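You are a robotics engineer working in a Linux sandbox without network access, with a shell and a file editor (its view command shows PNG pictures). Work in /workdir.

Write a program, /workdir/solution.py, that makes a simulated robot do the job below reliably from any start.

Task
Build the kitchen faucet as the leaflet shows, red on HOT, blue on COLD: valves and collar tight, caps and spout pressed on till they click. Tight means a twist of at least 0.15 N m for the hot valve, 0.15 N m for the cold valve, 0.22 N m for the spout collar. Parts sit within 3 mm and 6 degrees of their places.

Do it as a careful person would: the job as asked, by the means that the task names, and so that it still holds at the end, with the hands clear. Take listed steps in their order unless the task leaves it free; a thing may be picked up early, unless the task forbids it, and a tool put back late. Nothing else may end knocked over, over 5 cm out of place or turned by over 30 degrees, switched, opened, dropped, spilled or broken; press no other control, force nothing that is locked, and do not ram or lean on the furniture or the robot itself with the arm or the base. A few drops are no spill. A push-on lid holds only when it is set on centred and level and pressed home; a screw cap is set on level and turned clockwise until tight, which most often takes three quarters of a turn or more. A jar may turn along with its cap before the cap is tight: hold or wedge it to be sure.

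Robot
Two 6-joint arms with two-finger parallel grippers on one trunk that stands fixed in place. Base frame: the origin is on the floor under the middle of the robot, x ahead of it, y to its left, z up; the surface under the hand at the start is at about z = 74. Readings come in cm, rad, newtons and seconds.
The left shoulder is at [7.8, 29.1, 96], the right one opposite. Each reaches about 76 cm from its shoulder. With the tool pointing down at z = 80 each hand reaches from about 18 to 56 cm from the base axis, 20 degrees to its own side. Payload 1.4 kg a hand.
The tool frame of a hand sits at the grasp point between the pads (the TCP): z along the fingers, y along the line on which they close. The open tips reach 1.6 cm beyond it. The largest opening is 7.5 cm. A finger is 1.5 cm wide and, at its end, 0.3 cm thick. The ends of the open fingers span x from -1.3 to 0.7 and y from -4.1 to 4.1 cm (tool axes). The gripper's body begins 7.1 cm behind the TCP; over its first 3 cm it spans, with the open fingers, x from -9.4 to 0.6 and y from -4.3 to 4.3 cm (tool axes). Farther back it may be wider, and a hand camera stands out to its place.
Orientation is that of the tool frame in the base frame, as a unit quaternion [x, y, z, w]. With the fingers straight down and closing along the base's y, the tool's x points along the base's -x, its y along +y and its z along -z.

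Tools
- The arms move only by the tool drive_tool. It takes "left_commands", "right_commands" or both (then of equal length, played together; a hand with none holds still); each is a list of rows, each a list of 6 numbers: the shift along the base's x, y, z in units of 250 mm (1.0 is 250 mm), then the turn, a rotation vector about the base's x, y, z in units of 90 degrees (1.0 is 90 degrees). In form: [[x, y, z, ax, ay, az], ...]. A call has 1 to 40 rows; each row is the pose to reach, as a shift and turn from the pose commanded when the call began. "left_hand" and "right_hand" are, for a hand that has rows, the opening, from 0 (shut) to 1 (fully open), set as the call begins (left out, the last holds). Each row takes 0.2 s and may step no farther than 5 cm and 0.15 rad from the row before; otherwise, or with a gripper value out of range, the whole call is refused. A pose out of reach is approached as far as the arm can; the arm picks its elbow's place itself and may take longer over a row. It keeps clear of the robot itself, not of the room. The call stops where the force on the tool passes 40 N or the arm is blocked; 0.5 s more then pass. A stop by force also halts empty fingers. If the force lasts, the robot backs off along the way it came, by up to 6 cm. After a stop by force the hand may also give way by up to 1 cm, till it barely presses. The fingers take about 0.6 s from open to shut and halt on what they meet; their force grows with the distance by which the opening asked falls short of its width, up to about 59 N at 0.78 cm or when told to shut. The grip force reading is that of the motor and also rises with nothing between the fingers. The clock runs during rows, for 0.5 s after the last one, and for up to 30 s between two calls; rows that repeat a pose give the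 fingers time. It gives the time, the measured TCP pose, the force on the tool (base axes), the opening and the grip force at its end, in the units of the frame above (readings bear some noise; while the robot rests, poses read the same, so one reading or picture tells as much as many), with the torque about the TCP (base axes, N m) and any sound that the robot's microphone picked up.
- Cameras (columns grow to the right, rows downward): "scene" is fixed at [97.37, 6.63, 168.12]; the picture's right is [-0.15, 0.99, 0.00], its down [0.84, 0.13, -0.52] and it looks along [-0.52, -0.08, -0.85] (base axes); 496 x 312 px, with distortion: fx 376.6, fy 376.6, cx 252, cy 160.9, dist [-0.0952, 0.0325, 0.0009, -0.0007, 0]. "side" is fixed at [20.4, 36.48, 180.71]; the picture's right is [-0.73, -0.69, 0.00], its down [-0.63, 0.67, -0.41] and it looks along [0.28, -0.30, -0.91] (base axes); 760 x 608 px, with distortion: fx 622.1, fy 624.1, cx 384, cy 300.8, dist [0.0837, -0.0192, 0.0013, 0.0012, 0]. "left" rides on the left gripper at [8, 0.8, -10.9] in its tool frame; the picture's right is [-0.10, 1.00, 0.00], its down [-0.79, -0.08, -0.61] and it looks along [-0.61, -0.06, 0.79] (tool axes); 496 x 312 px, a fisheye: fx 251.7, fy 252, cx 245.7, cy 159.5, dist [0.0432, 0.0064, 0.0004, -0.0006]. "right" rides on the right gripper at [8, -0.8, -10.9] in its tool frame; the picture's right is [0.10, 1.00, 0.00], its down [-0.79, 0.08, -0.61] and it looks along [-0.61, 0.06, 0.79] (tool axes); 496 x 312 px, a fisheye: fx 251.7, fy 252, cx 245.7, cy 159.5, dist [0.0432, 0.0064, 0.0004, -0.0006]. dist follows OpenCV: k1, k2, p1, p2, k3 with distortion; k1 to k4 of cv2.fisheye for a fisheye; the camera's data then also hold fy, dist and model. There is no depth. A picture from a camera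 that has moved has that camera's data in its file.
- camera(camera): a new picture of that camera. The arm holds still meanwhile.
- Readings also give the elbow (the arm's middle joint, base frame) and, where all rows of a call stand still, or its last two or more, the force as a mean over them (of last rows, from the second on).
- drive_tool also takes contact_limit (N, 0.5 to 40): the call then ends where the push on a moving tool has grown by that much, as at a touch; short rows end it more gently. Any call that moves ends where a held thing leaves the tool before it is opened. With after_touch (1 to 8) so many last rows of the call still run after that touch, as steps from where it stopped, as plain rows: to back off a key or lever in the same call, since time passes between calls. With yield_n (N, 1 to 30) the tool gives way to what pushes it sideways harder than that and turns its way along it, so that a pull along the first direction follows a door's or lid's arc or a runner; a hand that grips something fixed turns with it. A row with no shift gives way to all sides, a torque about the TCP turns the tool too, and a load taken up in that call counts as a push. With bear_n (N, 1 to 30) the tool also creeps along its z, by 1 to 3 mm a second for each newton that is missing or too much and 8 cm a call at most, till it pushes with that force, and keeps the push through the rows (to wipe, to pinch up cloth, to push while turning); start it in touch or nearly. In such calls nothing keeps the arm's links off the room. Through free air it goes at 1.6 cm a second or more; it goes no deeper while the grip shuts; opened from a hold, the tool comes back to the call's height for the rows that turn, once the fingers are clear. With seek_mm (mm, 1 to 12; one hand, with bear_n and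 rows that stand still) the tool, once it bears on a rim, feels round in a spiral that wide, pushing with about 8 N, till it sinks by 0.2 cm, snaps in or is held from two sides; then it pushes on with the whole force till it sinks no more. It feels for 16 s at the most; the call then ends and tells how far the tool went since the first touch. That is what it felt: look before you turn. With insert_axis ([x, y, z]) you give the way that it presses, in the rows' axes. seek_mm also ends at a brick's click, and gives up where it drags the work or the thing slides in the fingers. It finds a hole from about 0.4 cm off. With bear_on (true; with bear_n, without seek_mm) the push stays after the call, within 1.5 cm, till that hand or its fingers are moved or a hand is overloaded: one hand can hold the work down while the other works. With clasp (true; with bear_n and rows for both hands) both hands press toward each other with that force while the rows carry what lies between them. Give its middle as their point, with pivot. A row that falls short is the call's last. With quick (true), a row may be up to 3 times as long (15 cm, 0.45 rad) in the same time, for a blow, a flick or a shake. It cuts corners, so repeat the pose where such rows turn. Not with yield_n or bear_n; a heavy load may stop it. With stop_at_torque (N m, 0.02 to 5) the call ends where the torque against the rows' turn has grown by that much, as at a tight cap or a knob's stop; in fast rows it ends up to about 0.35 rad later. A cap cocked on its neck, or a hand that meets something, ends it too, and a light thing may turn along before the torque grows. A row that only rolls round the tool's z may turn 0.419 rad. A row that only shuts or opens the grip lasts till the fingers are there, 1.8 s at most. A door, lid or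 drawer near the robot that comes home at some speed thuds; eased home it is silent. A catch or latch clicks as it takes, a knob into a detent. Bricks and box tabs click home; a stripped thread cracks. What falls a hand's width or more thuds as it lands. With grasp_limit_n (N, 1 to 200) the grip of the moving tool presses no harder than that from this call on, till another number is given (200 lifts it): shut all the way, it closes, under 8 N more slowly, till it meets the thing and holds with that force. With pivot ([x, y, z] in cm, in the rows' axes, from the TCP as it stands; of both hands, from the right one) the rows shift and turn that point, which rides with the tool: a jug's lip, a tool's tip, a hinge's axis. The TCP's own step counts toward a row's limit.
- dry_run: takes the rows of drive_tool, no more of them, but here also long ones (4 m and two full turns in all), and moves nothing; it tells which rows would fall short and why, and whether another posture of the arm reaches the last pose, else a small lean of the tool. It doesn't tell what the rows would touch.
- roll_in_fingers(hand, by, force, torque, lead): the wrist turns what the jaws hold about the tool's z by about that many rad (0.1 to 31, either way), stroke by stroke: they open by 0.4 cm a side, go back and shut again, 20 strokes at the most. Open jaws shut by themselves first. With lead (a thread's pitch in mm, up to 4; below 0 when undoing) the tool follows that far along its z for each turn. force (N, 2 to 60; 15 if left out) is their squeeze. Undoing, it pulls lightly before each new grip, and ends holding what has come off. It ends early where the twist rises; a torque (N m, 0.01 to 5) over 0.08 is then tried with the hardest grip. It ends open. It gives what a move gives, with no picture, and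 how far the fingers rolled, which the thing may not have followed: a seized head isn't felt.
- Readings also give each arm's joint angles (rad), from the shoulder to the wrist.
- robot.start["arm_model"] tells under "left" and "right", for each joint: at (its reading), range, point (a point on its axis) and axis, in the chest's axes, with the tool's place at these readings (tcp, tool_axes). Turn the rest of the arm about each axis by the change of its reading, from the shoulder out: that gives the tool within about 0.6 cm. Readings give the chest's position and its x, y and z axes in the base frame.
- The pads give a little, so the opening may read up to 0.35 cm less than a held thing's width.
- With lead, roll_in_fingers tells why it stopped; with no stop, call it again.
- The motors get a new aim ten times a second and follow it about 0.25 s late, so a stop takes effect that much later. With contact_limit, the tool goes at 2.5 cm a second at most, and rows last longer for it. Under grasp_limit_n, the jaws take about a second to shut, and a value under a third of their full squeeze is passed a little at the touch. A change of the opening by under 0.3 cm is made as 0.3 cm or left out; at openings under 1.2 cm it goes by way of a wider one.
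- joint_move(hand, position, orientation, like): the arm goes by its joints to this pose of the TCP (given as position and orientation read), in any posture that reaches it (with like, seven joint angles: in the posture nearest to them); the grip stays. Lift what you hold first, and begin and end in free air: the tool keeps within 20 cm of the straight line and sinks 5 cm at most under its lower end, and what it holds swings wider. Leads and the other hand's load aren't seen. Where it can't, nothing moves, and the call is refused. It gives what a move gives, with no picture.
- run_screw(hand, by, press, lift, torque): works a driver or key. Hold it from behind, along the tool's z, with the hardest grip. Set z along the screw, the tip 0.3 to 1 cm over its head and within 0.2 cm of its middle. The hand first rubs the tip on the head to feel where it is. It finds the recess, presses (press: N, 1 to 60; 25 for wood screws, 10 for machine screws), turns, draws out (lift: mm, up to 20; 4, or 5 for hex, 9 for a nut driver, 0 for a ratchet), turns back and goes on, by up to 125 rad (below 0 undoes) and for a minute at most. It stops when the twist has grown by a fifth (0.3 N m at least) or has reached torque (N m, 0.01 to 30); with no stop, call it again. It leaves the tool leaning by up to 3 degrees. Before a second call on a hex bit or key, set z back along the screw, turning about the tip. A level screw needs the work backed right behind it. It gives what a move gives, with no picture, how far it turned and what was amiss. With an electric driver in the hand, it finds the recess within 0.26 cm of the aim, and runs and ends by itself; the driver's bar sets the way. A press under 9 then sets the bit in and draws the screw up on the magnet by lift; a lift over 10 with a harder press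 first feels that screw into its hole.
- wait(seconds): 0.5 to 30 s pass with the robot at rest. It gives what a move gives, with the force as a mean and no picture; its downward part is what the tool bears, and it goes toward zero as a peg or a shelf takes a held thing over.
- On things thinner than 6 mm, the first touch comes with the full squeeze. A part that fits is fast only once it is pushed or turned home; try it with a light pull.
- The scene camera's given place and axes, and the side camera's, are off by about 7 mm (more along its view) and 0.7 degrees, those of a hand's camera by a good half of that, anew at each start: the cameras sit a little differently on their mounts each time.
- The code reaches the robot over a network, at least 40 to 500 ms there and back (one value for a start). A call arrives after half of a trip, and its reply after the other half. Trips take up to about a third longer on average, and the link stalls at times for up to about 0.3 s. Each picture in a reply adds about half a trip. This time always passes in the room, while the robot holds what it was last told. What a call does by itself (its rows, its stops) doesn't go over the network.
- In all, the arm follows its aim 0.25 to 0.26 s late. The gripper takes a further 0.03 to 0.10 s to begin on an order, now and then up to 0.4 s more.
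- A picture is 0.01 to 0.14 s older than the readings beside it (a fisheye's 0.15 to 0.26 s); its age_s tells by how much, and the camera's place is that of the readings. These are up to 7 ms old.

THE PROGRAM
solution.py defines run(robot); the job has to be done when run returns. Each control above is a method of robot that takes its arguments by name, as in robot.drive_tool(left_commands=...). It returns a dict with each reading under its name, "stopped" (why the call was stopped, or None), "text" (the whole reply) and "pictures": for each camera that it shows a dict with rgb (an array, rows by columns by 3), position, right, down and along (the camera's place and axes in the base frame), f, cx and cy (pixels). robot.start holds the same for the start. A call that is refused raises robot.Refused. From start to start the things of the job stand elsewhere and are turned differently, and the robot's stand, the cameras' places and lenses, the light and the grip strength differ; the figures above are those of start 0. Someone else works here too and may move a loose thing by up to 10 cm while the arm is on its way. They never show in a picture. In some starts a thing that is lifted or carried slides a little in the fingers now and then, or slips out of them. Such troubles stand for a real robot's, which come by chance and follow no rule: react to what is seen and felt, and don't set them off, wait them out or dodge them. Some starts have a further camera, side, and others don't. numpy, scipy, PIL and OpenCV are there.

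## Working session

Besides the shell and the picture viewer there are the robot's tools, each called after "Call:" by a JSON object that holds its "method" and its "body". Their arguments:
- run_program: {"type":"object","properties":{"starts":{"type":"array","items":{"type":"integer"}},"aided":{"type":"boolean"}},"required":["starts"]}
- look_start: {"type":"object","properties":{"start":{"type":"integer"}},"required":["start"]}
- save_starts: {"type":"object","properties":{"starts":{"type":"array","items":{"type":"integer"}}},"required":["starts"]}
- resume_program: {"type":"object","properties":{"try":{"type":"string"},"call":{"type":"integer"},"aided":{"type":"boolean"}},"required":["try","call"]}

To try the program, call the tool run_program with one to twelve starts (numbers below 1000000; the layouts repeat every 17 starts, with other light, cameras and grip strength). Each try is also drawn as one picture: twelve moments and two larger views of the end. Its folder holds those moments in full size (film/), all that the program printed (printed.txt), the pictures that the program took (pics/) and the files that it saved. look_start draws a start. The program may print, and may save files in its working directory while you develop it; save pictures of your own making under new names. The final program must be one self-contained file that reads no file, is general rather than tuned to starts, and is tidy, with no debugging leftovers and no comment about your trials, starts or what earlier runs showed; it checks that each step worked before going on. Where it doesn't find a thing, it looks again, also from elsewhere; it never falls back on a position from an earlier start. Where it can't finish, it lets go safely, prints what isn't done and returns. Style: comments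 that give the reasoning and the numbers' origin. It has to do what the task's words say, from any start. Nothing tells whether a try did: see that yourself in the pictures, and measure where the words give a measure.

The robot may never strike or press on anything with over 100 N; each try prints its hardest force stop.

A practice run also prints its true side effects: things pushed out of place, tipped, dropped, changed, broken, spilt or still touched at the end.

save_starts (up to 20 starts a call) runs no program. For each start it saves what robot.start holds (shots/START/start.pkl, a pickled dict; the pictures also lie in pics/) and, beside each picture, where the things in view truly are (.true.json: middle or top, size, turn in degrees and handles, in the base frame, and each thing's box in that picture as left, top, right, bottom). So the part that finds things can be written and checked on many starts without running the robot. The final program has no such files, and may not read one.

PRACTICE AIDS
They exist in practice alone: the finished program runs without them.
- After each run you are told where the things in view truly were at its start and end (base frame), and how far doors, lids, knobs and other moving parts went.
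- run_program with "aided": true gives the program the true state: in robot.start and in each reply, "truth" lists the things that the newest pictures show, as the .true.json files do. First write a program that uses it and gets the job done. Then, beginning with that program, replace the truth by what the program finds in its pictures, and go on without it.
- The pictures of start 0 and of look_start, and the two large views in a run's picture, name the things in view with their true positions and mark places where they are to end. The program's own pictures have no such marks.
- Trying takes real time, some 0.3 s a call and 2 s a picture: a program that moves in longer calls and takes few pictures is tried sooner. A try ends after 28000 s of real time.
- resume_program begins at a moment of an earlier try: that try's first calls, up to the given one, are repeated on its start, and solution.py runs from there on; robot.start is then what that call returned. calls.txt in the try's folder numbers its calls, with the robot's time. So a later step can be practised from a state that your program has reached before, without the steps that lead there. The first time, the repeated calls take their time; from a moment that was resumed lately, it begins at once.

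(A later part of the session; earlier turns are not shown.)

```bash
cd /workdir; cat src/85_job.py src/30_plan.py dev/h.py; cat lg; cat dev/g3.py
```

```text
# ------------------------------------------------------------------ the job

class Defeat(Exception):
    """The job can't be finished."""


class Job(Fitter):
    """Builds the faucet step by step, and takes a step up anew where it goes wrong."""

    def __init__(self, robot):
        super().__init__(robot)
        self.left = list(STEPS)      # the steps that aren't done yet

    def next_move(self, part, step, for_later=False):
        """The move that brings this loose part nearer to its place."""
        everything = self.scene.loose
        self.scene.loose = [other for other in everything if other is not part]
        solids = {arm: self.solids(arm, other_parked=True) for arm in self.arms}
        spots = free_spots(self.scene, self.things())
        self.scene.loose = everything
        return Planner(part.shape, self.scene, solids, self.shunned).plan(
            part.pose, self.goal(step, step.release), self.approach_height(step) - step.release, spots, for_later)

    def candidates(self, step):
        """The loose parts for this step, the one farthest to its side first."""
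        parts = [part for part in self.scene.loose if part.shape is step.kind]
        return sorted(parts, key=lambda part: -step.side * carry(inverse(self.scene.front()), part.middle)[1])

    def fetch(self, step, for_later=False):
        """Pick up a part for this step; returns the move that it is taken for."""
        for away in (30.0, 24.0, 20.0):
            if not self.candidates(step):
                self.search([], away=away)
        if not self.candidates(step):
            raise Defeat(f"no {step.kind.name} was found")
        part = self.candidates(step)[0]
        move = self.next_move(part, step, for_later)
        arm = move.arm or min(self.arms, key=lambda arm: distance(arm_base(arm.side), part.middle))
        for _ in range(2):       # an arm finds its way best by its own camera
            part, pictures = self.inspect(part, arm)
            move = self.next_move(part, step, for_later)
            if move.arm in (arm, None):
                break
            arm = move.arm
        if move.cost > 30:
            raise Setback(f"the {step.kind.name} is out of reach")
        self.park(self.other(move.arm))
        self.take(move, part, [picture for picture in pictures if picture.arm is move.arm])
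        return move

    def bring_forward(self, step):
        """Move this step's part now if it will be hard to get at once the faucet has grown beside it."""
        scene, earlier = self.scene, STEPS[:STEPS.index(step)]
        parts = self.candidates(step)
        if not parts or not over(scene.on_faucet([block(shift(8.0), 20, 25, 0, 1)]), parts[0].middle[None])[0]:
            return
        self.scene = copy.copy(scene)
        self.scene.built = [Thing(each.kind, self.goal(each, each.seated)) for each in earlier]
        self.scene.loose = [part for part in scene.loose if part.shape in [each.kind for each in STEPS[len(earlier):]]]
        later = self.next_move(parts[0], step).cost
        self.scene = scene
        if later > 8 and self.next_move(parts[0], step, for_later=True).cost < later - 2:
            move = self.fetch(step, for_later=True)
            self.set_down(move.arm, move.put, move.rest)

    def put_in(self, step):
        for _ in range(4):
            move = self.fetch(step)
            if move.rest is None:
                break
            self.set_down(move.arm, move.put, move.rest)
        else:
            raise Setback(f"the {step.name} couldn't be brought into a good grip")
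        arm, opening = move.arm, move.grip.opening
        self.insert(arm, step, move.put)
        if step.kind is SEAL:
            self.slip_on(arm)
            opening = 2.0       # the inner fingertip opens across the post's top
        part = arm.holding()
        self.scene.lost.append(part)      # until it is seen to sit well
        self.let_go(arm, opening, HANDLING[step.kind].clear_way(inverse(arm.held.pose)))
        goal = Thing(step.kind, turned_like(self.goal(step, step.release if step.twist else step.seated), part.pose, step.period))
        guesses = [part.pose, raised(part.pose, step.entry - part.pose[2, 3])]
        if step.kind is SEAL:      # it may hang on the post's edge, leaning any way
            guesses = [self.goal(step, 79.85) @ spin(Z, yaw) @ spin(Y, 0.5) for yaw in np.arange(6) * math.pi / 3]
        seen, sits = self.check(arm, step, goal, guesses)
        for _ in range(5):
            if not sits and step.kind is SEAL and seen.rating > 0.45 and distance(seen.middle[:2], goal.middle[:2]) < 1.0:
                seen, sits = self.check(self.ease_down(step, seen), step, goal, guesses)
        if sits:
            self.scene.lost.remove(part)
            self.scene.built.append(Thing(step.kind, turned_like(goal.pose, seen.pose, step.period)))
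            return
        if seen.rating > 0.6:
            self.scene.lost.remove(part)
            self.scene.loose.append(Thing(step.kind, seen.pose))
        raise Setback(f"the {step.name} doesn't sit well")

    def do(self, step):
        if len(self.scene.built) == STEPS.index(step):
            self.put_in(step)
        if step.twist:
            self.screw(step, self.scene.built[-1])
        self.left.remove(step)

    def recover(self):
        """Empty the hands, and look round the places where parts were lost."""
        for arm in self.arms:
            if arm.held is not None:
                if arm.slipped or arm.width < EMPTY:
                    self.scene.lost.append(arm.holding())
                    arm.held, arm.slipped = None, False
                    arm.nudge(3.0 * UP, step=1.0)
                else:
                    self.lay_aside(arm)
        while self.scene.lost:
            part = self.scene.lost[0]
            self.search([], near=part.middle, reach=10.0 + part.shape.size)
            self.scene.lost = [other for other in self.scene.lost if other is not part]

    def persist(self, action, *arguments, tries=7):
        for k in range(tries):
            try:
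                if k:
                    self.recover()
                return action(*arguments)
            except Setback as setback:
                print(f"Setback: {setback}")
        raise Defeat("it went wrong too often")

    def build(self):
        for step in STEPS:
            self.persist(self.bring_forward, step)
        for step in STEPS:
            self.persist(self.do, step)

    def stand_down(self):
        """Put away what is held, and take the hands clear."""
        for arm in sorted(self.arms, key=lambda arm: arm.held is None):
            with contextlib.suppress(Setback):
                if arm.held is not None:
                    self.lay_aside(arm)
        for arm in self.arms[::-1] + self.arms:      # one may be in the other's way
            with contextlib.suppress(Setback):
                self.park(arm)


def run(robot):
    job = Job(robot)
    try:
        job.persist(job.survey, tries=2)
        job.build()
    except Defeat as defeat:
        print(f"Giving up: {defeat}")
    job.stand_down()
    print("Not done: " + ", ".join(step.name for step in job.left) if job.left else "The faucet is built.")


# ------------------------------------------------------------------ keeping clear

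class Solid:
    """A box, or a cylinder round its z, given by the pose of its middle and its half sizes."""

    def __init__(self, pose, half, is_round=False):
        self.pose, self.half, self.is_round = pose, np.array(half, float), is_round

    def beyond(self, points):
        """How far the points lie outside along each of its axes."""
        x, y, z = np.abs(self.pose[:3, :3].T @ points.reshape(-1, 3).T - (place_of(self.pose) @ self.pose[:3, :3])[:, None])
        x, y = (np.sqrt(x * x + y * y), 0 * y) if self.is_round else (x, y)
        return [(way - half).reshape(points.shape[:-1]) for way, half in zip((x, y, z), self.half)]

    def gap(self, points):
        x, y, z = self.beyond(points)
        return np.sqrt(sum(np.maximum(way, 0) ** 2 for way in (x, y, z))) + np.minimum(np.maximum(np.maximum(x, y), z), 0)

    def contains(self, points):
        x, y, z = self.beyond(points)
        return (x < -0.05) & (y < -0.05) & (z < -0.05)

    def edges(self, eye, spacing):
        return np.zeros((0, 12))


def block(pose, half_x, half_y, low, high):
    return Solid(pose @ shift(z=(low + high) / 2), (half_x, half_y, (high - low) / 2))


def drum(pose, radius, low, high):
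    return Solid(pose @ shift(z=(low + high) / 2), (radius, radius, (high - low) / 2), True)


def placed(pose, solids):
    """Copies of the solids, carried by pose; none if there is no pose."""
    return [] if pose is None else [Solid(pose @ solid.pose, solid.half, solid.is_round) for solid in solids]


# The shelf that the arms stand on, and their shoulders, as the fixed cameras show them.
# The robot refuses to come within about 2 cm of the shelf.
PLATFORM = block(shift(3.5), 11.8, 44.0, 80.2, 86.1)
TRUNK = [Solid(PLATFORM.pose, PLATFORM.half + 1.5)] + [drum(shift(6.0, 30.0 * side), 6.0, 86.0, 104.0) for side in (-1, 1)]

# A finger is a triangular plate, as the hand's own camera shows it. Rows: tool z, x of its far
# edge, and how far its inner and its outer face lie beyond the pad (cm).
FINGER = np.array([[1.57, -0.41, 0.0, 0.27], [0.6, -1.26, 0.0, 0.45], [-0.45, -2.23, 0.04, 0.65],
                   [-1.2, -2.93, 0.09, 0.79], [-2.7, -4.33, 0.2, 1.44], [-4.5, -7.5, 0.3, 2.22],
                   [-5.3, -10.0, 0.3, 2.42], [-6.2, -10.0, 0.3, 2.43]])
FINGER_NEAR_EDGE = 0.67
TIP = FINGER[0, 0]
TIPS = np.array([(FINGER[0, 1] + FINGER_NEAR_EDGE) / 2, 0.0, TIP])      # the middle between the fingers' ends


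def hand_shape(side, opening):
    """The gripper as groups of balls (x, y, z, radius) in its tool frame: tips, fingers, body, camera."""
    rows = []
    for z, far, _, thick in FINGER:
        across = np.linspace(far, FINGER_NEAR_EDGE, 2 + int(-far / 1.6))
        rows.append([(x, sign * (opening / 2 + thick), z, 0) for x in across for sign in (-1, 1)]
                    + [(x, sign * opening / 2, z, 0) for x in across[[0, -1]] for sign in (-1, 1)])
    body = [(x, y, -8.3, 1.3) for x in np.linspace(-8.4, -0.6, 5) for y in (-3.1, -1, 1, 3.1)]
    motor = [(-4.4, 0, z, 3.0) for z in (-11, -14, -17, -20)]
    camera = [(x, 0.4 * side, -12, 0.6) for x in (0, 2, 4, 6)] + [(8.7, 0.8 * side, -11.8, 1.7)]
    return [np.array(group, float) for group in (rows[0], rows[1], sum(rows[2:5], []), sum(rows[5:], body), motor, camera)]


WRIST_BALLS = np.array([[3.0, 0, 0, 3.4], [6.0, 0, 0, 3.4], [4.0, 0, 4.0, 3.4], [0, 0, 7.4, 4.5]])
FOREARM_BALLS = np.array([[0.0, 0, 0, 4.5]] + [[x, 0, 6.0, 3.5] for x in (6, 10, 14, 18, 22)])


def arm_solids(side, tool):
    """An arm at this tool pose as an obstacle, with the 2 cm that the robot keeps between its arms."""
    q = solve_joints(side, tool)[0]
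    return [block(tool @ shift(-3.0), 6.0, 6.5, -7.0, 3.0), block(tool @ shift(0.5), 12.0, 6.3, -15.0, -5.0),
            drum(tool @ shift(-4.4), 5.0, -25.0, -7.0), block(wrist_link(side, q) @ shift(2.5), 9.0, 5.5, -5.5, 13.0),
            block(forearm_link(side, q) @ shift(11.0), 17.0, 5.5, -2.0, 11.5)]


def gaps(arm, poses, opening, solids, load=None):
    """Least distance, up to 3 cm, of the arm and its load (balls in the tool frame) to each solid, at each pose.

    The fingers' ends are meant to come close to things, so their distances count severalfold."""
    q = solve_joints(arm.side, poses)[0]
    groups = [(poses, balls, scale) for balls, scale in zip(hand_shape(arm.side, opening), (3.5, 2, 1, 1, 1, 1))]
    groups += [(wrist_link(arm.side, q), WRIST_BALLS, 1), (forearm_link(arm.side, q), FOREARM_BALLS, 1)]
    groups += [] if load is None else [(poses, load, 1)]
    result = np.full((len(poses), len(solids)), 3.0)
    for frames, balls, scale in groups:
        middle = balls[:, :3].mean(0)
        size = (np.linalg.norm(balls[:, :3] - middle, axis=1) + balls[:, 3]).max()
        middles = carry(frames, [middle])[:, 0]
        for k, solid in enumerate(solids):
            near = solid.gap(middles) < size + 3 / scale
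            if near.any():
                gap = (solid.gap(carry(frames[near], balls[:, :3])) - balls[:, 3]).min(1)
                result[near, k] = np.minimum(result[near, k], gap * scale)
    return result


def strain(arm, poses, opening, solids, margin=1.2):
    """What speaks against each pose: 0 if all is margin away, some units if tight, infinite if out of reach."""
    room = arm.room(poses)
    cost = np.full(room.shape, np.inf)
    able = room > 0.04
    gap = gaps(arm, poses[able], opening, solids)
    cost[able] = ((np.maximum(margin - gap, 0) ** 2).sum(1) + 20 * np.maximum(0.3 - gap, 0).sum(1)
                  + 10 * np.maximum(0.3 - room[able], 0) ** 2)
    return cost


def route(arm, start, goal, solids, load=None):
    """Poses from start to goal: up, across by the joints and down, as low as is clear.

    Where that isn't enough the arm is drawn in as well. Also tells how much room is lacking (cm)."""
    def joints_at(T, height, reach):
        out = place_of(T)[:2] - arm_base(arm.side)[:2]
        inward = -unit(out) * max(0.0, np.linalg.norm(out) - reach)
        q = solve_joints(arm.side, shift(*inward, max(0.0, height - T[2, 3])) @ T)[0]
        return np.clip(q, *(JOINT_RANGE + [0.06, -0.06]).T + joint_errors(q, arm.errors))

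    ends = solve_joints(arm.side, np.array([start, goal]))[0]
    best = None
    for reach, height in [(reach, height) for reach in (99, 40, 28) for height in (0, 85, 89, 93, 98, 104, 112)]:
        corners = [ends[0], joints_at(start, height, reach), joints_at(goal, height, reach), ends[1]]
        legs = [np.linspace(a, b, 2 + int(np.abs(b - a).max() / 0.04))[1:] for a, b in zip(corners, corners[1:])]
        poses = forward(arm.side, np.concatenate(legs))
        gap = gaps(arm, np.r_[poses, [start, goal]], arm.opening, solids, load)
        # The ends may be tight; the need for room grows with the distance from them.
        needs = [np.minimum(tight, 0.5) + 0.3 * (np.linalg.norm(place_of(poses) - place_of(T), axis=1)
                                                 + 10 * angle_between(T, poses))[:, None] for T, tight in zip((start, goal), gap[-2:])]
        lack = (np.minimum(np.minimum(*needs), 2.2) - gap[:-2]).max()
        lack += 5 * max(0.0, (np.minimum(gap[-2:].min(0), 0.4) - gap[:-2]).max() - 0.2)      # a touch is worse still
        if best is None or lack < best[1] - 0.1:
            best = poses, lack
        if lack < 0.1:
            break
    return thinned(start, best[0]), best[1]


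def thinned(start, poses):
    """Leave out poses while the steps stay under 3.4 cm and 0.135 rad, which one row can do."""
    kept, last = [], start
    for pose, following in zip(poses, poses[1:]):
        if distance(place_of(last), place_of(following)) > 3.4 or angle_between(last, following) > 0.135:
            kept.append(pose)
            last = pose
    return np.array(kept + [poses[-1]])

# ---------------------------------------------------------------- dev harness
import os,pickle,time,traceback,resource
np.set_printoptions(precision=2,suppress=True,linewidth=200)
START=int(os.getcwd().split('start')[-1]); LOG=open('log.txt','w',buffering=1)
NAMES={'jumper washer':WASHER,'hot valve':HOT_VALVE,'cold valve':COLD_VALVE,'valve shroud':SHROUD,'cross handle':HANDLE,'hot index cap':HOT_CAP,'cold index cap':COLD_CAP,'spout seal':SEAL,'spout collar':COLLAR,'swan neck spout':SPOUT}
BY={k.name:k for k in PARTS}
FAU=[(53.5,0),(48.5,0),(38.5,-5),(43.5,-5),(43.5,5),(53.5,-5),(53.5,5),(43.5,-5),(38.5,5),(53.5,5),(48.5,5),(53.5,0),(53.5,5),(53.5,-5),(43.5,0),(43.5,0),(53.5,5)][START%17]
SEEN={}; J=None; NP=[0]; NC=[0]; TRUTH=[[]]; CTX=['']
def log(*a): LOG.write(f"[{NC[0]} {J.rig.readings['clock']:.0f}s] "+' '.join(str(x) for x in a)+'\n')
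def pack(t): return t and (t.shape.name,t.pose)
def state(j):
    s=j.scene
    return dict(cal={a.name:(a.errors,a.fingertips) for a in j.arms},held={a.name:pack(a.held) for a in j.arms},scene=s and (s.faucet.pose,s.spout_board,s.valve_board,s.leaflet,[pack(q) for q in s.loose],[pack(q) for q in s.built],s.hot_is_left))
def restore(j,d):
    for a in j.arms: a.errors,a.fingertips=d['cal'][a.name]
    F,sb,vb,lf,L,B,h=d['scene']; s=j.scene=Scene(F); s.spout_board,s.valve_board,s.leaflet,s.hot_is_left=sb,vb,lf,h
    s.loose=[Thing(BY[n],T) for n,T in L]; [setattr(q,'rating',.9) for q in s.loose]; s.built=[Thing(BY[n],T) for n,T in B]
def versus(q):
    "estimate minus truth of the middle, in the true frame"
    G=shift(*FAU)@inverse(J.scene.faucet.pose); m=carry(G,q.middle); c=[t for t in TRUTH[0] if NAMES.get(t['name']) is q.shape]
    if not c: return 'no truth'
    t=min(c,key=lambda t:distance(t['centre'],m)); return f"err {m-t['centre']} tilt {math.degrees(math.acos(min(1,q.pose[2,2]))):.0f}/{t['tilt']} true {t['centre']} yaw {t['yaw']}"
_call=Rig.call
def call(s,name,**k):
    r=_call(s,name,**k); NC[0]+=1
    if name=='camera':
        NP[0]+=1; TRUTH[0]=r.get('truth') or []; SEEN.update({(t['name'],k):t for t in TRUTH[0] if t['name'] in NAMES for k in [[u for u in TRUTH[0] if u['name']==t['name']].index(t)]}); p=dict(r['pictures'][k['camera']]); p['rgb']=cv2.imencode('.png',p['rgb'])[1]
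        pickle.dump(dict(cam=k['camera'],tag=CTX[0],n=NP[0],call=NC[0],pic=p,r={a:b for a,b in s.readings.items() if a not in('pictures','text','arm_model','truth')},truth=r.get('truth'),state=state(J)),open(f'snap{NP[0]:04d}.pkl','wb'))
    else:
        x=[l for l in r['text'].split('\n') if 'heard' in l or 'reach' in l]
        if x or (r['stopped'] and 'asked' not in r['stopped']): log('   !',r['stopped'],*[l[:200] for l in x])
    return r
Rig.call=call
def traced(cls,name,show):
    f=getattr(cls,name)
    def g(s,*a,**k):
        old=CTX[0]; CTX[0]=name
        try: r=f(s,*a,**k)
        except Setback as e: log('  ',name,'SETBACK',e); raise
        finally: CTX[0]=old
        x=show(s,r,*a,**k)
        if x: log('  ',name,x)
        return r
    setattr(cls,name,g)
def tl(T): return round(math.degrees(math.acos(np.clip(-T[2,2],-1,1))))
def sup(q): return ' '.join(f'{f.support:.2f}/{f.count}' for f in q.fits)
def names(L): return [(q.shape.name,round(float(q.rating),2),np.round(q.middle,1).tolist()) for q in L]
traced(Job,'next_move',lambda s,m,part,step,*a,**k: f"{part.shape.name} "+('NONE' if m.arm is None else f"{m.arm.name} grip {HANDLING[part.shape].grips.index(m.grip)} cost {m.cost:.1f} tilt {tl(m.pick)}>{tl(m.put)} from {part.middle} rest {None if m.rest is None else (place_of(m.rest),upright(m.rest))}"))
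traced(Job,'inspect',lambda s,r,part,arm: f"pic {NP[0]} {r[0].rating:.2f} {sup(r[0])} moved {r[0].middle-part.middle} {versus(r[0])}")
_search=Job.search; WHOLE=[0]
def search(s,p,near=None,**k):
    if near is None and NP[0]>40:
        WHOLE[0]+=1
        if WHOLE[0]>2: raise Defeat('dev: too many searches')
    before=list(s.scene.loose); m=[x.name for x in s.scene.missing()]; CTX[0]='search'; _search(s,p,near,**k)
    log(f"   search pic {NP[0]} for {m} near {near} {k} found {names([q for q in s.scene.loose if q not in before])} truth",[(t['name'],t['centre'],t['tilt']) for t in SEEN.values() if NAMES[t['name']].name in m])
Job.search=search
traced(Job,'take',lambda s,r,m,part,p: f"pic {NP[0]} {SUP[0][-1]} width {m.arm.width} force {m.arm.reading('grasp_force')} hold {place_of(m.arm.held.pose)}")
traced(Job,'set_down',lambda s,r,*a: 'ok')
traced(Job,'lay_aside',lambda s,r,*a: 'ok')
traced(Job,'measure',lambda s,r,arm,step,**k: f"pic {NP[0]} d {r:.2f} off {s.sideways(arm,step)[:2]} z {arm.holding().pose[2,3]:.2f} hold {place_of(arm.held.pose)} {SUP[0][-1-bool(k.get('may_have_slid')):]} {versus(arm.holding())}")
traced(Job,'check',lambda s,r,arm,step,h,g: f"pic {NP[0]} {r[1]} rating {r[0].rating:.2f} {SUP[0][-1-len(g):]} off {place_of(r[0].pose)-place_of(h.pose)} {versus(Thing(step.kind,r[0].pose))}")
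traced(Job,'strokes',lambda s,r,*a: f"{r[0].name} {np.array(r[1:])}")
traced(Job,'screw',lambda s,r,*a: f"tight")
traced(Job,'insert',lambda s,r,*a: None)
traced(Job,'holds_twist',lambda s,r,arm,c,t: f"{r} need {t:.2f} {TR[-6:]}")
traced(Job,'approach',lambda s,r,arm,g: not r and f"FAILED {place_of(arm.pose)-place_of(g)}")
SUP=[[]]; TR=[]; _loc=Thing.located
def located(s,*a,**k):
    r=_loc(s,*a,**k); SUP[0]=(SUP[0]+[sup(r)])[-4:]; return r
Thing.located=located
TRACE=open('trace.pkl','wb'); SINK=[None]; _send=Arm.send
def send(s,poses,**k):
    a0=s.aim; r=_send(s,poses,**k)
    pickle.dump(dict(n=NC[0],ctx=CTX[0],arm=s.name,a0=a0,aim=poses[-1],rows=len(poses),k=k,ok=r,read=s.read_pose(),true=s.pose,q=s.reading('joint angles'),f=s.reading('force'),t=s.reading('ft_torque'),w=s.width,clock=s.rig.readings['clock']),TRACE); TRACE.flush()
    TR.append(s.reading('ft_torque')[2])
    if SINK[0] is not None: SINK[0].append(f"{zof(s):.2f}/{s.reading('force')[2]:.0f}")
    if 'stop_at_torque' in k: STROKES.append(f"{'' if r else '!'}{s.reading('ft_torque')[2]:.2f}/{s.reading('force')[2]:.0f}/{s.pose[2,3]:.2f}/{s.width}")
    return r
STROKES=[]; _screw=Job.screw
def screw(s,*a):
    try: return _screw(s,*a)
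    finally: log('     strokes',*STROKES); STROKES.clear()
Job.screw=screw
def zof(a): return a.holding().pose[2,3] if a.held else carry(a.pose,[.13,0,TIP])[2]
Arm.send=send; _sink=Job.sink
def sink(s,arm,depth,push,*a,**k):
    SINK[0]=[f"{zof(arm):.2f}/{arm.reading('force')[2]:.0f}"]
    try: return _sink(s,arm,depth,push,*a,**k)
    finally: log(f'   sink {depth:.2f} {push}',*(SINK[0] if len(SINK[0])<14 else SINK[0][:3]+['..']+SINK[0][-10:]),'' if arm.held is None else f'foot {place_of(inverse(s.scene.faucet.pose)@arm.holding().pose)[:2]}'); SINK[0]=None
Job.sink=sink; _do=Job.do
def do(s,step): log('STEP',step.name); return _do(s,step)
Job.do=do
_print=print
def print(*a): log('>>',*a); _print(*[str(x)[:90] for x in a])
_survey=Job.survey; FRESH=[False]
def survey(j):
    f=f'/workdir/v/cache{START}.pkl'
    if os.path.exists(f) and not FRESH[0]: return restore(j,pickle.load(open(f,'rb')))
    _survey(j); log('survey',NP[0],'faucet',j.scene.faucet.pose[:2,3]-FAU,j.scene.hot_is_left,'missing',[k.name for k in j.scene.missing()],'cpu',round(time.process_time()))
    log('loose',[(q.shape.name,round(float(q.rating),2)) for q in j.scene.loose])
    pickle.dump(state(j),open(f,'wb'))
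Job.survey=survey; _init=Job.__init__
def init(j,robot):
    global J
    pickle.dump(dict(robot.start),open('start.pkl','wb')); _init(j,robot); J=j
Job.__init__=init
def begin(robot): j=Job(robot); j.survey(); return j
def guarded(f):
    def run(robot):
        try: f(robot)
        except Exception: x=traceback.format_exc(); log(x); _print(x[-200:])
        log('END cpu',round(time.process_time()),'MB',resource.getrusage(0).ru_maxrss//1024,'pics',NP[0])
    return run
traced(Job,'ease_down',lambda s,r,step,seal: f"{r.name} high {-unit(seal.pose[:3,2]*[1,1,0])} tool y {r.pose[:3,1]} tilt {tl(r.pose)}")
#!/bin/sh
# lg run start from to : log lines by call number, compacted
awk -v a=$3 -v b=$4 '{n=substr($1,2)+0; if(n>=a && n<=b) print}' /workdir/runs/$1_start$2/log.txt | sed -E -e 's/ +/ /g' -e 's/np\.(float64|True_|False_)//g' -e 's/array//g' -e "s/; the commanded pose is now the measured one//" | cut -c1-${5:-220}
FRESH[0]=True
run=guarded(run)
```

```bash
cd /workdir; cat src/40_see.py src/45_fit.py
```

```text
# ------------------------------------------------------------------ pictures

CAMERA_PITCH = math.radians(37.6)    # the hand cameras look this far off the fingers' direction
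TOP, WOOD, BRASS, RED, BLUE, BLACK, PALE = range(7)     # materials; PALE is chrome, paper or wall


def ramp(x, low, high):
    return np.clip((x - low) / (high - low), 0, 1)


def sample(image, pixels):
    """The image's values at these pixels; 0 outside of it. Bytes stand for shares from 0 to 1."""
    shape = pixels.shape[:-1] + image.shape[2:]
    if not pixels.size:
        return np.zeros(shape, np.float32)
    grid = pixels.astype(np.float32).reshape(-1, pixels.shape[-2], 2)
    values = cv2.remap(image, grid[..., 0], grid[..., 1], cv2.INTER_LINEAR).reshape(shape)
    return values / np.float32(255) if image.dtype == np.uint8 else values


class Picture:
    """A picture of a hand camera, with where that camera was."""

    def __init__(self, arm, data):
        self.arm, self.opening, self.read_tool = arm, arm.width, arm.read_pose()
        self.rgb = np.asarray(data["rgb"])
        self.focal, self.middle = np.array([data["f"], data["fy"]]), np.array([data["cx"], data["cy"]])
        self.lens = np.asarray(data["dist"], float)
        self.reckon()

    @property
    def smooth(self):
        return cv2.GaussianBlur(self.rgb.astype(np.float32), (0, 0), 0.6)

    def reckon(self):
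        """Work out the camera's pose from the arm's readings; play is how good that is (cm)."""
        self.put(self.arm.to_true(self.read_tool) @ self.arm.mount, 0.12)
        self.free, self.plain = self.hand_masks()

    def put(self, pose, play):
        self.pose, self.play, self.tool = pose, play, pose @ inverse(self.arm.mount)
        self.own_hand = [Fingers(self.opening, self.tool)]

    def project(self, points):
        """Pixels of points, by OpenCV's fisheye model."""
        local = (points - place_of(self.pose)) @ self.pose[:3, :3]
        off_axis = np.hypot(local[..., 0], local[..., 1]) + 1e-9
        angle = np.arctan2(off_axis, local[..., 2])
        bent = angle * np.polyval(np.r_[self.lens[::-1], 1.0], np.minimum(angle, 1.4) ** 2)
        return self.middle + self.focal * local[..., :2] * (bent / off_axis)[..., None]

    def hand_masks(self):
        """Two masks: 0 where the hand's own fingers and body are, and 0 where their edges are."""
        free, plain = np.full((2,) + self.rgb.shape[:2], 255, np.uint8)
        body = [(FINGER_NEAR_EDGE, y, -6.0) for y in np.linspace(-7, 7, 8)] + [(6, 7, -9), (6, -7, -9)]
        outlines = [np.round(self.project(carry(self.tool, piece))).astype(np.int32)
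                    for piece in [body] + Fingers(self.opening).outlines]
        for outline in outlines:
            cv2.fillPoly(free, [outline], 0.0)
        cv2.polylines(cv2.fillPoly(plain, outlines[:1], 0.0), outlines, False, 0.0)
        return [cv2.erode(mask, np.ones((size, size)), borderValue=0) for mask, size in ((free, 5), (plain, 3))]

    def materials(self):
        """How much each pixel looks like each material.

        Ratios of the colour channels don't change in shadows, and taken against those of the
        blue table they don't change with the camera's colour cast either."""
        logs = np.log(self.smooth + 4)
        warm = logs[..., 0] - logs[..., 2]
        green = logs[..., 1] - (logs[..., 0] + logs[..., 2]) / 2
        light = logs.mean(2)
        seen = self.free > 0
        table = seen & (warm < np.percentile(warm[seen], 3) + 0.15)
        warm, green, light = (c - np.median(c[table]) for c in (warm, green, light))
        coloured = ramp(warm, 0.5, 0.9)
        brass = ramp(green, 0.1, 0.25) * coloured
        red = ramp(-green, 0.2, 0.45) * ramp(warm, 0.3, 0.7)
        blue = ramp(-warm, 0.25, 0.55)
        black = ramp(-light, 0.6, 1.1) * (1 - np.maximum(coloured, blue))
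        top = (1 - ramp(np.abs(warm), 0.1, 0.25)) * (1 - black) * (1 - ramp(light, 0.35, 0.6))
        wood = coloured * (1 - np.maximum(brass, red))
        pale = ramp(1 - top - black - blue - cv2.dilate(coloured, np.ones((3, 3))), 0, 1) * ramp(light, -0.5, -0.1)
        return (255 * np.dstack([top, wood, brass, red, blue, black, pale])).astype(np.uint8)


def viewpoint(arm, target, azimuth, slant, away):
    """Tool poses whose camera sees target from that side, slant off the vertical and away cm off.

    The target comes into the picture's upper part, which the fingers leave free."""
    tool = pointing(azimuth, slant - CAMERA_PITCH + 0.38)
    camera = target - away * pointing(azimuth, slant)[..., :3, 2]
    return shift(*np.moveaxis(camera - place_of(tool @ arm.mount), -1, 0)) @ tool


# ------------------------------------------------------------------ fitting shapes to pictures

BORE, MIRROR = 7, 8      # two more: the dark inside of a hole, and chrome that shows the table when upright
# Typical colours, of which only the differences count. An edge of chrome may go either way.
TINTS = np.array([[85, 105, 112], [150, 115, 65], [170, 125, 30], [150, 30, 35], [30, 50, 130],
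                  [25, 25, 25]], float)


def contrast(inner, outer):
    """The colour step to expect across an edge, as a unit vector; zero if any will do."""
    if BORE in (inner, outer) or BLACK in (inner, outer):
        return np.full(3, (outer in (BORE, BLACK)) - float(inner in (BORE, BLACK))) / math.sqrt(3)
    if max(inner, outer) >= PALE:
        return np.zeros(3)
    step = TINTS[inner] - TINTS[outer]
    return unit(step - step.mean())


def edge_rows(points, along, outward, cue):
    return np.hstack(np.broadcast_arrays(points, along, outward, cue))


def carried_edges(pose, rows):
    return np.c_[carry(pose, rows[:, :3]), rows[:, 3:6] @ pose[:3, :3].T, rows[:, 6:9] @ pose[:3, :3].T, rows[:, 9:]]


class Lathe:
    """A piece that is round about its z. Its outline runs from the foot outward, up and inward;
    each corner (radius, height, material) names the material up to the next. The first and
    the last corner make no rim."""

    def __init__(self, outline, pose=np.eye(4)):
        self.pose, self.back = pose, inverse(pose)
        self.corners, self.materials = np.array([c[:2] for c in outline], float), [c[2] for c in outline[:-1]]
        steps = np.diff(self.corners, axis=0)
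        self.normals = unit(np.c_[steps[:, 1], -steps[:, 0]])
        self.low = self.corners[:, 1].min() - 0.1
        closed = np.r_[self.corners, [(self.corners[:, 0].min(), z) for z in self.corners[[-1, 0], 1]]]
        cells = np.round((closed - [0, self.low]) / 0.04).astype(np.int32)
        section = np.zeros(cells.max(0)[::-1] + 3, np.uint8)
        self.section = cv2.erode(cv2.fillPoly(section, [cells], 1), np.ones((3, 3))) > 0

    def contains(self, points):
        local = carry(self.back, points)
        row = np.clip((local[..., 2] - self.low) / 0.04 + 0.5, 0, self.section.shape[0] - 1)
        column = np.minimum(np.hypot(local[..., 0], local[..., 1]) / 0.04 + 0.5, self.section.shape[1] - 1)
        return self.section[row.astype(int), column.astype(int)]

    def material_at(self, points):
        """The material of the outline's outermost band at each point's height."""
        height = carry(self.back, points)[:, 2:]
        (r, low), high = self.corners[:-1].T, self.corners[1:, 1]
        return np.array(self.materials)[(r * (height >= low) * (height < high)).argmax(1)]

    def edges(self, eye, spacing):
        """Rows of point, direction, outward side and colour step, for the edges that face the eye."""
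        eye = carry(self.back, eye)
        rows = [np.zeros((0, 12))]
        for k, (r, z) in enumerate(self.corners[:-1]):
            normal, material = self.normals[k], self.materials[k]
            # The two lines along which the band after this corner is seen edge-on.
            cosine = (r - normal[1] * (eye[2] - z) / (normal[0] + 1e-9)) / (math.hypot(*eye[:2]) + 1e-9)
            if normal[0] > 0.05 and abs(cosine) < 0.98 and material != BORE:
                dr, dz = self.corners[k + 1] - self.corners[k]
                count = round(math.hypot(dr, dz) / spacing)
                share = (np.arange(count)[:, None] + 0.5) / max(count, 1)
                for angle in heading(eye) + math.acos(cosine) * np.array([-1, 1]):
                    out = np.array([math.cos(angle), math.sin(angle), 0])
                    rows.append(edge_rows((r + share * dr) * out + (z + share * dz) * UP, dr * out + dz * UP,
                                          normal[0] * out + normal[1] * UP, contrast(material, TOP)))
            if k > 0 and r > 0:
                angle = np.linspace(0, 2 * math.pi, max(6, round(2 * math.pi * r / spacing)), endpoint=False)
                out = np.c_[np.cos(angle), np.sin(angle), 0 * angle]
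                points, along = r * out + z * UP, np.cross(UP, out)
                before, after = (n[0] * out + n[1] * UP for n in self.normals[k - 1:k + 1])
                below, above = (((eye - points) * n).sum(1) > 0 for n in (before, after))
                earlier = self.materials[k - 1]
                behind = BORE if BORE in (earlier, material) else TOP
                onward = np.cross(after, along)
                for seen, outward, cue in ((below & above, onward, contrast(earlier, material)),
                                           (below & ~above, after, contrast(earlier, behind)),
                                           (above & ~below, before, contrast(material, behind))):
                    rows.append(edge_rows(points, along, outward, cue)[seen])
        return carried_edges(self.pose, np.concatenate(rows))


class Prism:
    """An upright piece with flat sides; its corners are given anticlockwise."""

    def __init__(self, corners, low, high, material):
        self.corners, self.low, self.high, self.material = np.c_[corners, np.zeros(len(corners))], low, high, material
        self.sides = np.roll(self.corners, -1, 0) - self.corners
        self.normals = unit(np.cross(self.sides, UP))

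    def contains(self, points):
        inside = (points @ self.normals.T < (self.corners * self.normals).sum(1) - 0.05).all(-1)
        return inside & (points[..., 2] > self.low + 0.05) & (points[..., 2] < self.high - 0.05)

    def material_at(self, points):
        return np.full(len(points), self.material)

    def edges(self, eye, spacing):
        rows = []
        for k, (corner, side, normal) in enumerate(zip(self.corners, self.sides, self.normals)):
            low, high = corner + self.low * UP, corner + self.high * UP
            for start, way, other in ((low, side, -UP), (high, side, UP), (low, high - low, self.normals[k - 1])):
                facing = int((eye - start) @ normal > 0) + int((eye - start) @ other > 0)
                count = round(np.linalg.norm(way) / spacing / 1.5)
                if facing and count:
                    points = start + (np.arange(count)[:, None] + 0.5) / count * way
                    rows.append(edge_rows(points, way, normal + other, contrast(self.material, TOP) * (facing == 1)))
        return np.concatenate(rows)


class Bend:
    """A chrome tube bent to half a circle, which stands over its middle in the x-z plane."""

    def __init__(self, middle, radius, thickness):
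        self.middle, self.radius, self.thickness = np.array(middle, float), radius, thickness

    def contains(self, points):
        x, y, z = np.moveaxis(points - self.middle, -1, 0)
        return (z > 0) & (np.hypot(np.hypot(x, z) - self.radius, y) < self.thickness - 0.05)

    def material_at(self, points):
        return np.full(len(points), PALE)

    def edges(self, eye, spacing):
        angle = np.linspace(0, math.pi, round(math.pi * self.radius / spacing))
        out = np.c_[np.cos(angle), 0 * angle, np.sin(angle)]
        core, along = self.middle + self.radius * out, np.cross(out, [0, 1, 0])
        aside = unit(np.cross(along, eye - core))
        toward = np.cross(aside, along)
        lean = self.thickness / ((eye - core) * toward).sum(1, keepdims=True)
        sides = [sign * aside * np.sqrt(np.maximum(1 - lean ** 2, 0)) + lean * toward for sign in (-1, 1)]
        return np.concatenate([edge_rows(core + self.thickness * side, along, side, np.zeros(3)) for side in sides])


class Fingers:
    """A hand's two fingers at this opening, with the body behind them."""

    def __init__(self, opening, pose=np.eye(4)):
        self.opening, self.pose = opening, pose
        z, far, inner, outer = FINGER.T
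        outline = np.r_[np.c_[far, inner, z][::-1], np.c_[0 * z + FINGER_NEAR_EDGE, outer, z]]
        self.outlines = [(outline + [0, opening / 2, 0]) * [1, sign, 1] for sign in (1, -1)]

    def contains(self, points):
        x, y, z = np.moveaxis((points - place_of(self.pose)) @ self.pose[:3, :3], -1, 0)
        far, inner, outer = (np.interp(-z, -FINGER[:, 0], column) for column in FINGER.T[1:])
        inner = np.where(z > FINGER[-1, 0], inner + 0.05, -FULL_OPENING)
        return ((z < TIP - 0.05) & (z > -22) & (x > far + 0.05) & (x < FINGER_NEAR_EDGE - 0.05)
                & (np.abs(y) > inner + self.opening / 2) & (np.abs(y) < self.opening / 2 + outer - 0.05))

    def edges(self, eye, spacing):
        """Their outline as the hand's own camera sees it."""
        rows = []
        for sign, outline in zip((1, -1), self.outlines):
            for start, end in zip(outline[3:], outline[4:]):
                count = math.ceil(distance(start, end) / spacing)
                points = start + (np.arange(count)[:, None] + 0.5) / count * (end - start)
                rows.append(edge_rows(points, end - start, sign * np.cross(eye - start, end - start), contrast(BLACK, TOP)))
        return np.concatenate(rows)


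def hidden(eye, points, pieces):
    """Which points have one of the pieces between them and the eye."""
    reach = np.linalg.norm(eye - points, axis=-1)[..., None, None]
    steps = np.minimum(np.geomspace(0.15, 30, 36)[:, None], reach)
    along = points[..., None, :] + steps * unit(eye - points)[..., None, :]
    return np.any([piece.contains(along).any(-1) for piece in pieces], axis=0) & (len(pieces) > 0)


def edges_near(picture, pieces, pose, pivot, width, others):
    """For the shape's visible edges: how far across each the picture's three best edges lie
    (pixels, within width), how clear they are (0 to 1), and how they move with the pivot."""
    eye = place_of(picture.pose)
    local_eye = carry(inverse(pose), eye)
    spacing = 3.0 * distance(eye, place_of(pivot)) / picture.focal[0]
    rows = np.concatenate([piece.edges(local_eye, spacing) for piece in pieces])
    points, cue = carry(pose, rows[:, :3]), rows[:, 9:]
    pixels = picture.project(points)
    seen = sample(picture.plain, pixels) > 0.99
    seen[seen] = ~(hidden(local_eye, rows[seen, :3], pieces) | hidden(eye, points[seen], list(others) + picture.own_hand))
    if not seen.any():
        return np.zeros((0, 3)), np.zeros((0, 3)), np.zeros((0, 6))
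    rows, points, cue, pixels = rows[seen], points[seen], cue[seen], pixels[seen]
    slope = (picture.project(points[:, None] + 0.01 * np.eye(3)) - pixels[:, None]) / 0.01
    along = unit(np.einsum("ni,nij->nj", rows[:, 3:6] @ pose[:3, :3].T, slope))
    across = along[:, ::-1] * [1, -1]
    pull = np.einsum("nij,nj->ni", slope, across)
    side = np.sign((pull * (rows[:, 6:9] @ pose[:3, :3].T)).sum(1))[:, None]
    across, pull = across * side, pull * side

    # Two lines of samples cross each edge: their sum shows steps across it, their difference
    # shows steps along it, which belong to something else.
    offsets = np.arange(-width - 1.5, width + 1.6, 0.5)
    line = pixels[:, None] + offsets[:, None] * across[:, None]
    one, two = sample(picture.smooth, np.array([line - along[:, None], line + along[:, None]]))
    level = (one + two)[:, 2:-2].mean(-1) / 2 + 20
    step, askew = ((one + two)[:, :-4] - (one + two)[:, 4:]) / 2, (one - two)[:, 2:-2]
    by_cue = cue.any(1)[:, None]
    step, askew = (np.where(by_cue, 1.5 * (v * cue[:, None]).sum(-1), np.linalg.norm(v, axis=-1)) for v in (step, askew))
    clear = np.maximum(step - np.abs(askew), 0) / level * (sample(picture.plain, line[:, 2:-2]) > 0.5)
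    before, peak, after = step[:, :-2], step[:, 1:-1], step[:, 2:]
    clear = np.where((peak > before) & (peak >= after), clear[:, 1:-1], 0)
    where = offsets[3:-3] + 0.25 * np.clip((before - after) / np.minimum(before - 2 * peak + after, -1e-6), -1, 1)
    best = np.argsort(-clear / (1 + (offsets[3:-3] / width) ** 2), axis=1)[:, :3]
    where, clear = np.take_along_axis(where, best, 1), np.take_along_axis(clear, best, 1)
    motion = np.c_[pull @ pivot[:3, :3], np.cross(points - place_of(pivot), pull) @ pivot[:3, :3]]
    return where, clear ** 2 / (clear ** 2 + 0.15 ** 2), motion


def offset(A, B):
    """Shift and turn from pose A to pose B, in A's axes."""
    return np.concatenate([place_of(B) - place_of(A), rotvec_between(A, B)], -1) @ np.kron(np.eye(2), A[:3, :3])


class Fit:
    """The pose at which a thing's edges lie best on those in a picture.

    The thing may be off by about spread: three shifts (cm) along and three turns (rad) about the
    axes of pivot. Afterwards, support is the share of its edges that were found, count how many
    were in view, and doubt the covariance of the pivot's pose."""

    def __init__(self, thing, picture, pivot, spread, others=()):
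        self.picture, self.pose, self.pivot, self.support, self.count = picture, thing.pose, pivot, 0.0, 0
        ray = (place_of(pivot) - place_of(picture.pose)) @ pivot[:3, :3]
        pixel = np.linalg.norm(ray) / picture.focal[0]
        wide = np.clip(2.5 * (spread[:3].max() + 2 * spread[3:5].max()) / pixel, 3, 14)
        # The first round starts from many poses, since any edge nearby can trap a single one.
        for width, tries, blurs in ((wide, 60, np.geomspace(wide / 3, 0.8, 7)), (4, 1, (1.5, 1, 0.8, 0.7)),
                                    (2.5, 1, (0.7, 0.6, 0.6))):
            where, clear, motion = edges_near(picture, thing.shape.pieces, self.pose, self.pivot, width, others)
            if len(where) < 8:
                self.support = 0.0
                return
            so_far = offset(pivot, self.pivot)
            moves = np.random.default_rng(0).normal(size=(tries, 6)) * spread * (np.arange(tries) > 0)[:, None]
            for blur in blurs:
                match = clear * np.exp(-0.5 * ((where - (moves @ motion.T)[..., None]) / blur) ** 2)
                aim, weight = where[np.arange(len(where)), match.argmax(-1)], 0.5 * match.max(-1) / blur ** 2
                sureness = (motion.T * weight[:, None]) @ motion
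                pull = (weight * aim) @ motion - so_far / spread ** 2
                moves = np.linalg.solve(sureness + np.diag(spread ** -2), pull[..., None])[..., 0]
            match = (clear * np.exp(-0.5 * ((where - (moves @ motion.T)[..., None]) / 0.8) ** 2)).max(-1)
            best = np.argmax(match.sum(1) - (((moves + so_far) / spread) ** 2).sum(1))
            self.pivot = self.pivot @ frame(moves[best, :3], moves[best, 3:])
            self.pose = self.pivot @ inverse(pivot) @ thing.pose
            self.support, self.count = match[best].mean(), len(where)
        # A third of a pixel of bias in the outline spoils the distance and lean of a small thing.
        bias = pixel / 3 / thing.shape.size
        self.doubt = np.linalg.inv(sureness[best] + 0.1 * np.eye(6)) + np.diag(np.repeat([picture.play, bias + 0.002], 3) ** 2)
        self.doubt[:3, :3] += np.outer(ray, ray) * bias ** 2


class Shape:
    """Pieces that belong together, with the middle and the radius of the whole."""

    def __init__(self, pieces, middle, size):
        self.pieces, self.middle, self.size = pieces, np.array(middle, float), size


class Thing:
    """A shape at some pose. It can serve as a piece of a larger shape."""

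    def __init__(self, shape, pose):
        self.shape, self.pose, self.fits = shape, pose, []
        self.support = self.rating = 0.0

    @property
    def middle(self):
        return carry(self.pose, self.shape.middle)

    def contains(self, points):
        inside = (points - self.middle) ** 2 @ np.ones(3) < (self.shape.size + 0.3) ** 2
        local = carry(inverse(self.pose), points[inside])
        inside[inside] = np.any([piece.contains(local) for piece in self.shape.pieces], axis=0)
        return inside

    def edges(self, eye, spacing):
        eye = carry(inverse(self.pose), eye)
        return carried_edges(self.pose, np.concatenate([piece.edges(eye, spacing) for piece in self.shape.pieces]))

    def fit(self, picture, shifts, turns, others=()):
        return Fit(self, picture, shift(*self.middle), spread_of(shifts, turns), others)

    def located(self, pictures, spread, others=(), pivot=None):
        """The thing at the pose that suits all pictures, each counted by what it is sure of."""
        pivot = shift(*self.middle) if pivot is None else pivot
        thing = self
        for leeway in (spread, np.minimum(spread, spread_of(0.15, 0.05))):
            fits = [Fit(thing, picture, thing.pose @ inverse(self.pose) @ pivot, leeway, others) for picture in pictures]
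            fits = [fit for fit in fits if fit.support > 0]
            total, pull = np.diag(spread ** -2), np.zeros(6)
            for fit in fits:
                weight = np.linalg.inv(fit.doubt) * (fit.support / max(f.support for f in fits)) ** 4
                total, pull = total + weight, pull + weight @ offset(pivot, fit.pivot)
            move = np.linalg.solve(total, pull)
            thing = Thing(self.shape, pivot @ frame(move[:3], move[3:]) @ inverse(pivot) @ self.pose)
        thing.fits = fits
        thing.support = sum(fit.support * fit.count for fit in fits) / (sum(fit.count for fit in fits) + 5)
        return thing


def spread_of(shifts, turns):
    return np.r_[np.broadcast_to(shifts, 3), np.broadcast_to(turns, 3)]


# ------------------------------------------------------------------ searching the table

CELL = 0.25


class Overview:
    """What the pictures show together at each place and height over a part of the table."""

    def __init__(self, pictures, low, high, cell=CELL, ground=None, trust=lambda eye, points: 1.0):
        """Heights count from ground(places) if that is given, else from the floor.
        trust(eye, points) tells how much a picture from there says about these points."""
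        self.pictures, self.trust, self.cell, self.layers = pictures, trust, cell, {}
        self.grid = np.stack(np.meshgrid(*[np.arange(a, b, cell) for a, b in zip(low, high)], indexing="ij"), -1)
        self.ground = ground(self.grid) if ground else np.zeros(self.grid.shape[:2])

    def layer(self, height):
        """Each material's share at this height, near pictures counting most; 0 where none shows it."""
        if height not in self.layers:
            points = np.dstack([self.grid, self.ground + height])
            total, weights = np.zeros(points.shape[:2] + (PALE + 1,), np.float32), np.full(points.shape[:2], 0.03)
            for picture in self.pictures:
                # Weights change slowly, so every fourth cell will do for them.
                eye, few = place_of(picture.pose), points[2::4, 2::4]
                coarse = (30 / np.linalg.norm(few - eye, axis=-1)) ** 3 * sample(np.full_like(picture.free, 255), picture.project(few))
                coarse[coarse <= 0.1] = 0
                coarse[coarse > 0.1] *= self.trust(eye, few[coarse > 0.1])
                weight = cv2.resize(coarse, points.shape[1::-1])
                seen = weight > 0.02
                pixels = np.full(points.shape[:2] + (2,), -9.0)
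                pixels[seen] = picture.project(points[seen])
                weight = (weight * sample(picture.free, pixels)).astype(np.float32)
                total += sample(picture.materials, pixels) * weight[..., None]
                weights += weight
            self.layers[height] = (total / weights[..., None]).astype(np.float32)
        return self.layers[height]

    def match(self, pattern, yaw):
        """Score of a pattern (rows of x, y, height, material, weight) laid on each place."""
        cells = np.round(pattern[:, :2] @ spin(Z, yaw)[:2, :2].T / self.cell).astype(int)
        reach, score = np.abs(cells).max(), 0
        for height, material in np.unique(pattern[:, 2:4], axis=0):
            mine = (pattern[:, 2] == height) & (pattern[:, 3] == material)
            kernel = np.zeros((2 * reach + 1,) * 2, np.float32)
            np.add.at(kernel, tuple((cells[mine] + reach).T), pattern[mine, 4])
            layer = np.ascontiguousarray(self.layer(height)[..., int(material)])
            score = score + cv2.filter2D(layer, -1, kernel, borderType=cv2.BORDER_CONSTANT)
        return score

    def best(self, pattern, yaws, allowed, least):
        """The pose on the floor of the pattern's best place, if it scores at least that."""
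        scores = np.where(allowed, [self.match(pattern, yaw) for yaw in yaws], -np.inf)
        k, i, j = np.unravel_index(scores.argmax(), scores.shape)
        return shift(*self.grid[i, j]) @ spin(Z, yaws[k]) if scores[k, i, j] >= least else None


def patch(half_x, half_y, height, material, weight, at=(0.0, 0.0), hole=(0.0, 0.0)):
    """Pattern rows for a rectangle, or a frame round a hole, whose weights add up to weight."""
    x, y = (v.ravel() for v in np.meshgrid(np.arange(-half_x, half_x + 0.01, CELL), np.arange(-half_y, half_y + 0.01, CELL)))
    kept = (np.abs(x) >= hole[0]) | (np.abs(y) >= hole[1])
    return np.stack(np.broadcast_arrays(x[kept] + at[0], y[kept] + at[1], height, material, weight / kept.sum()), -1)
```

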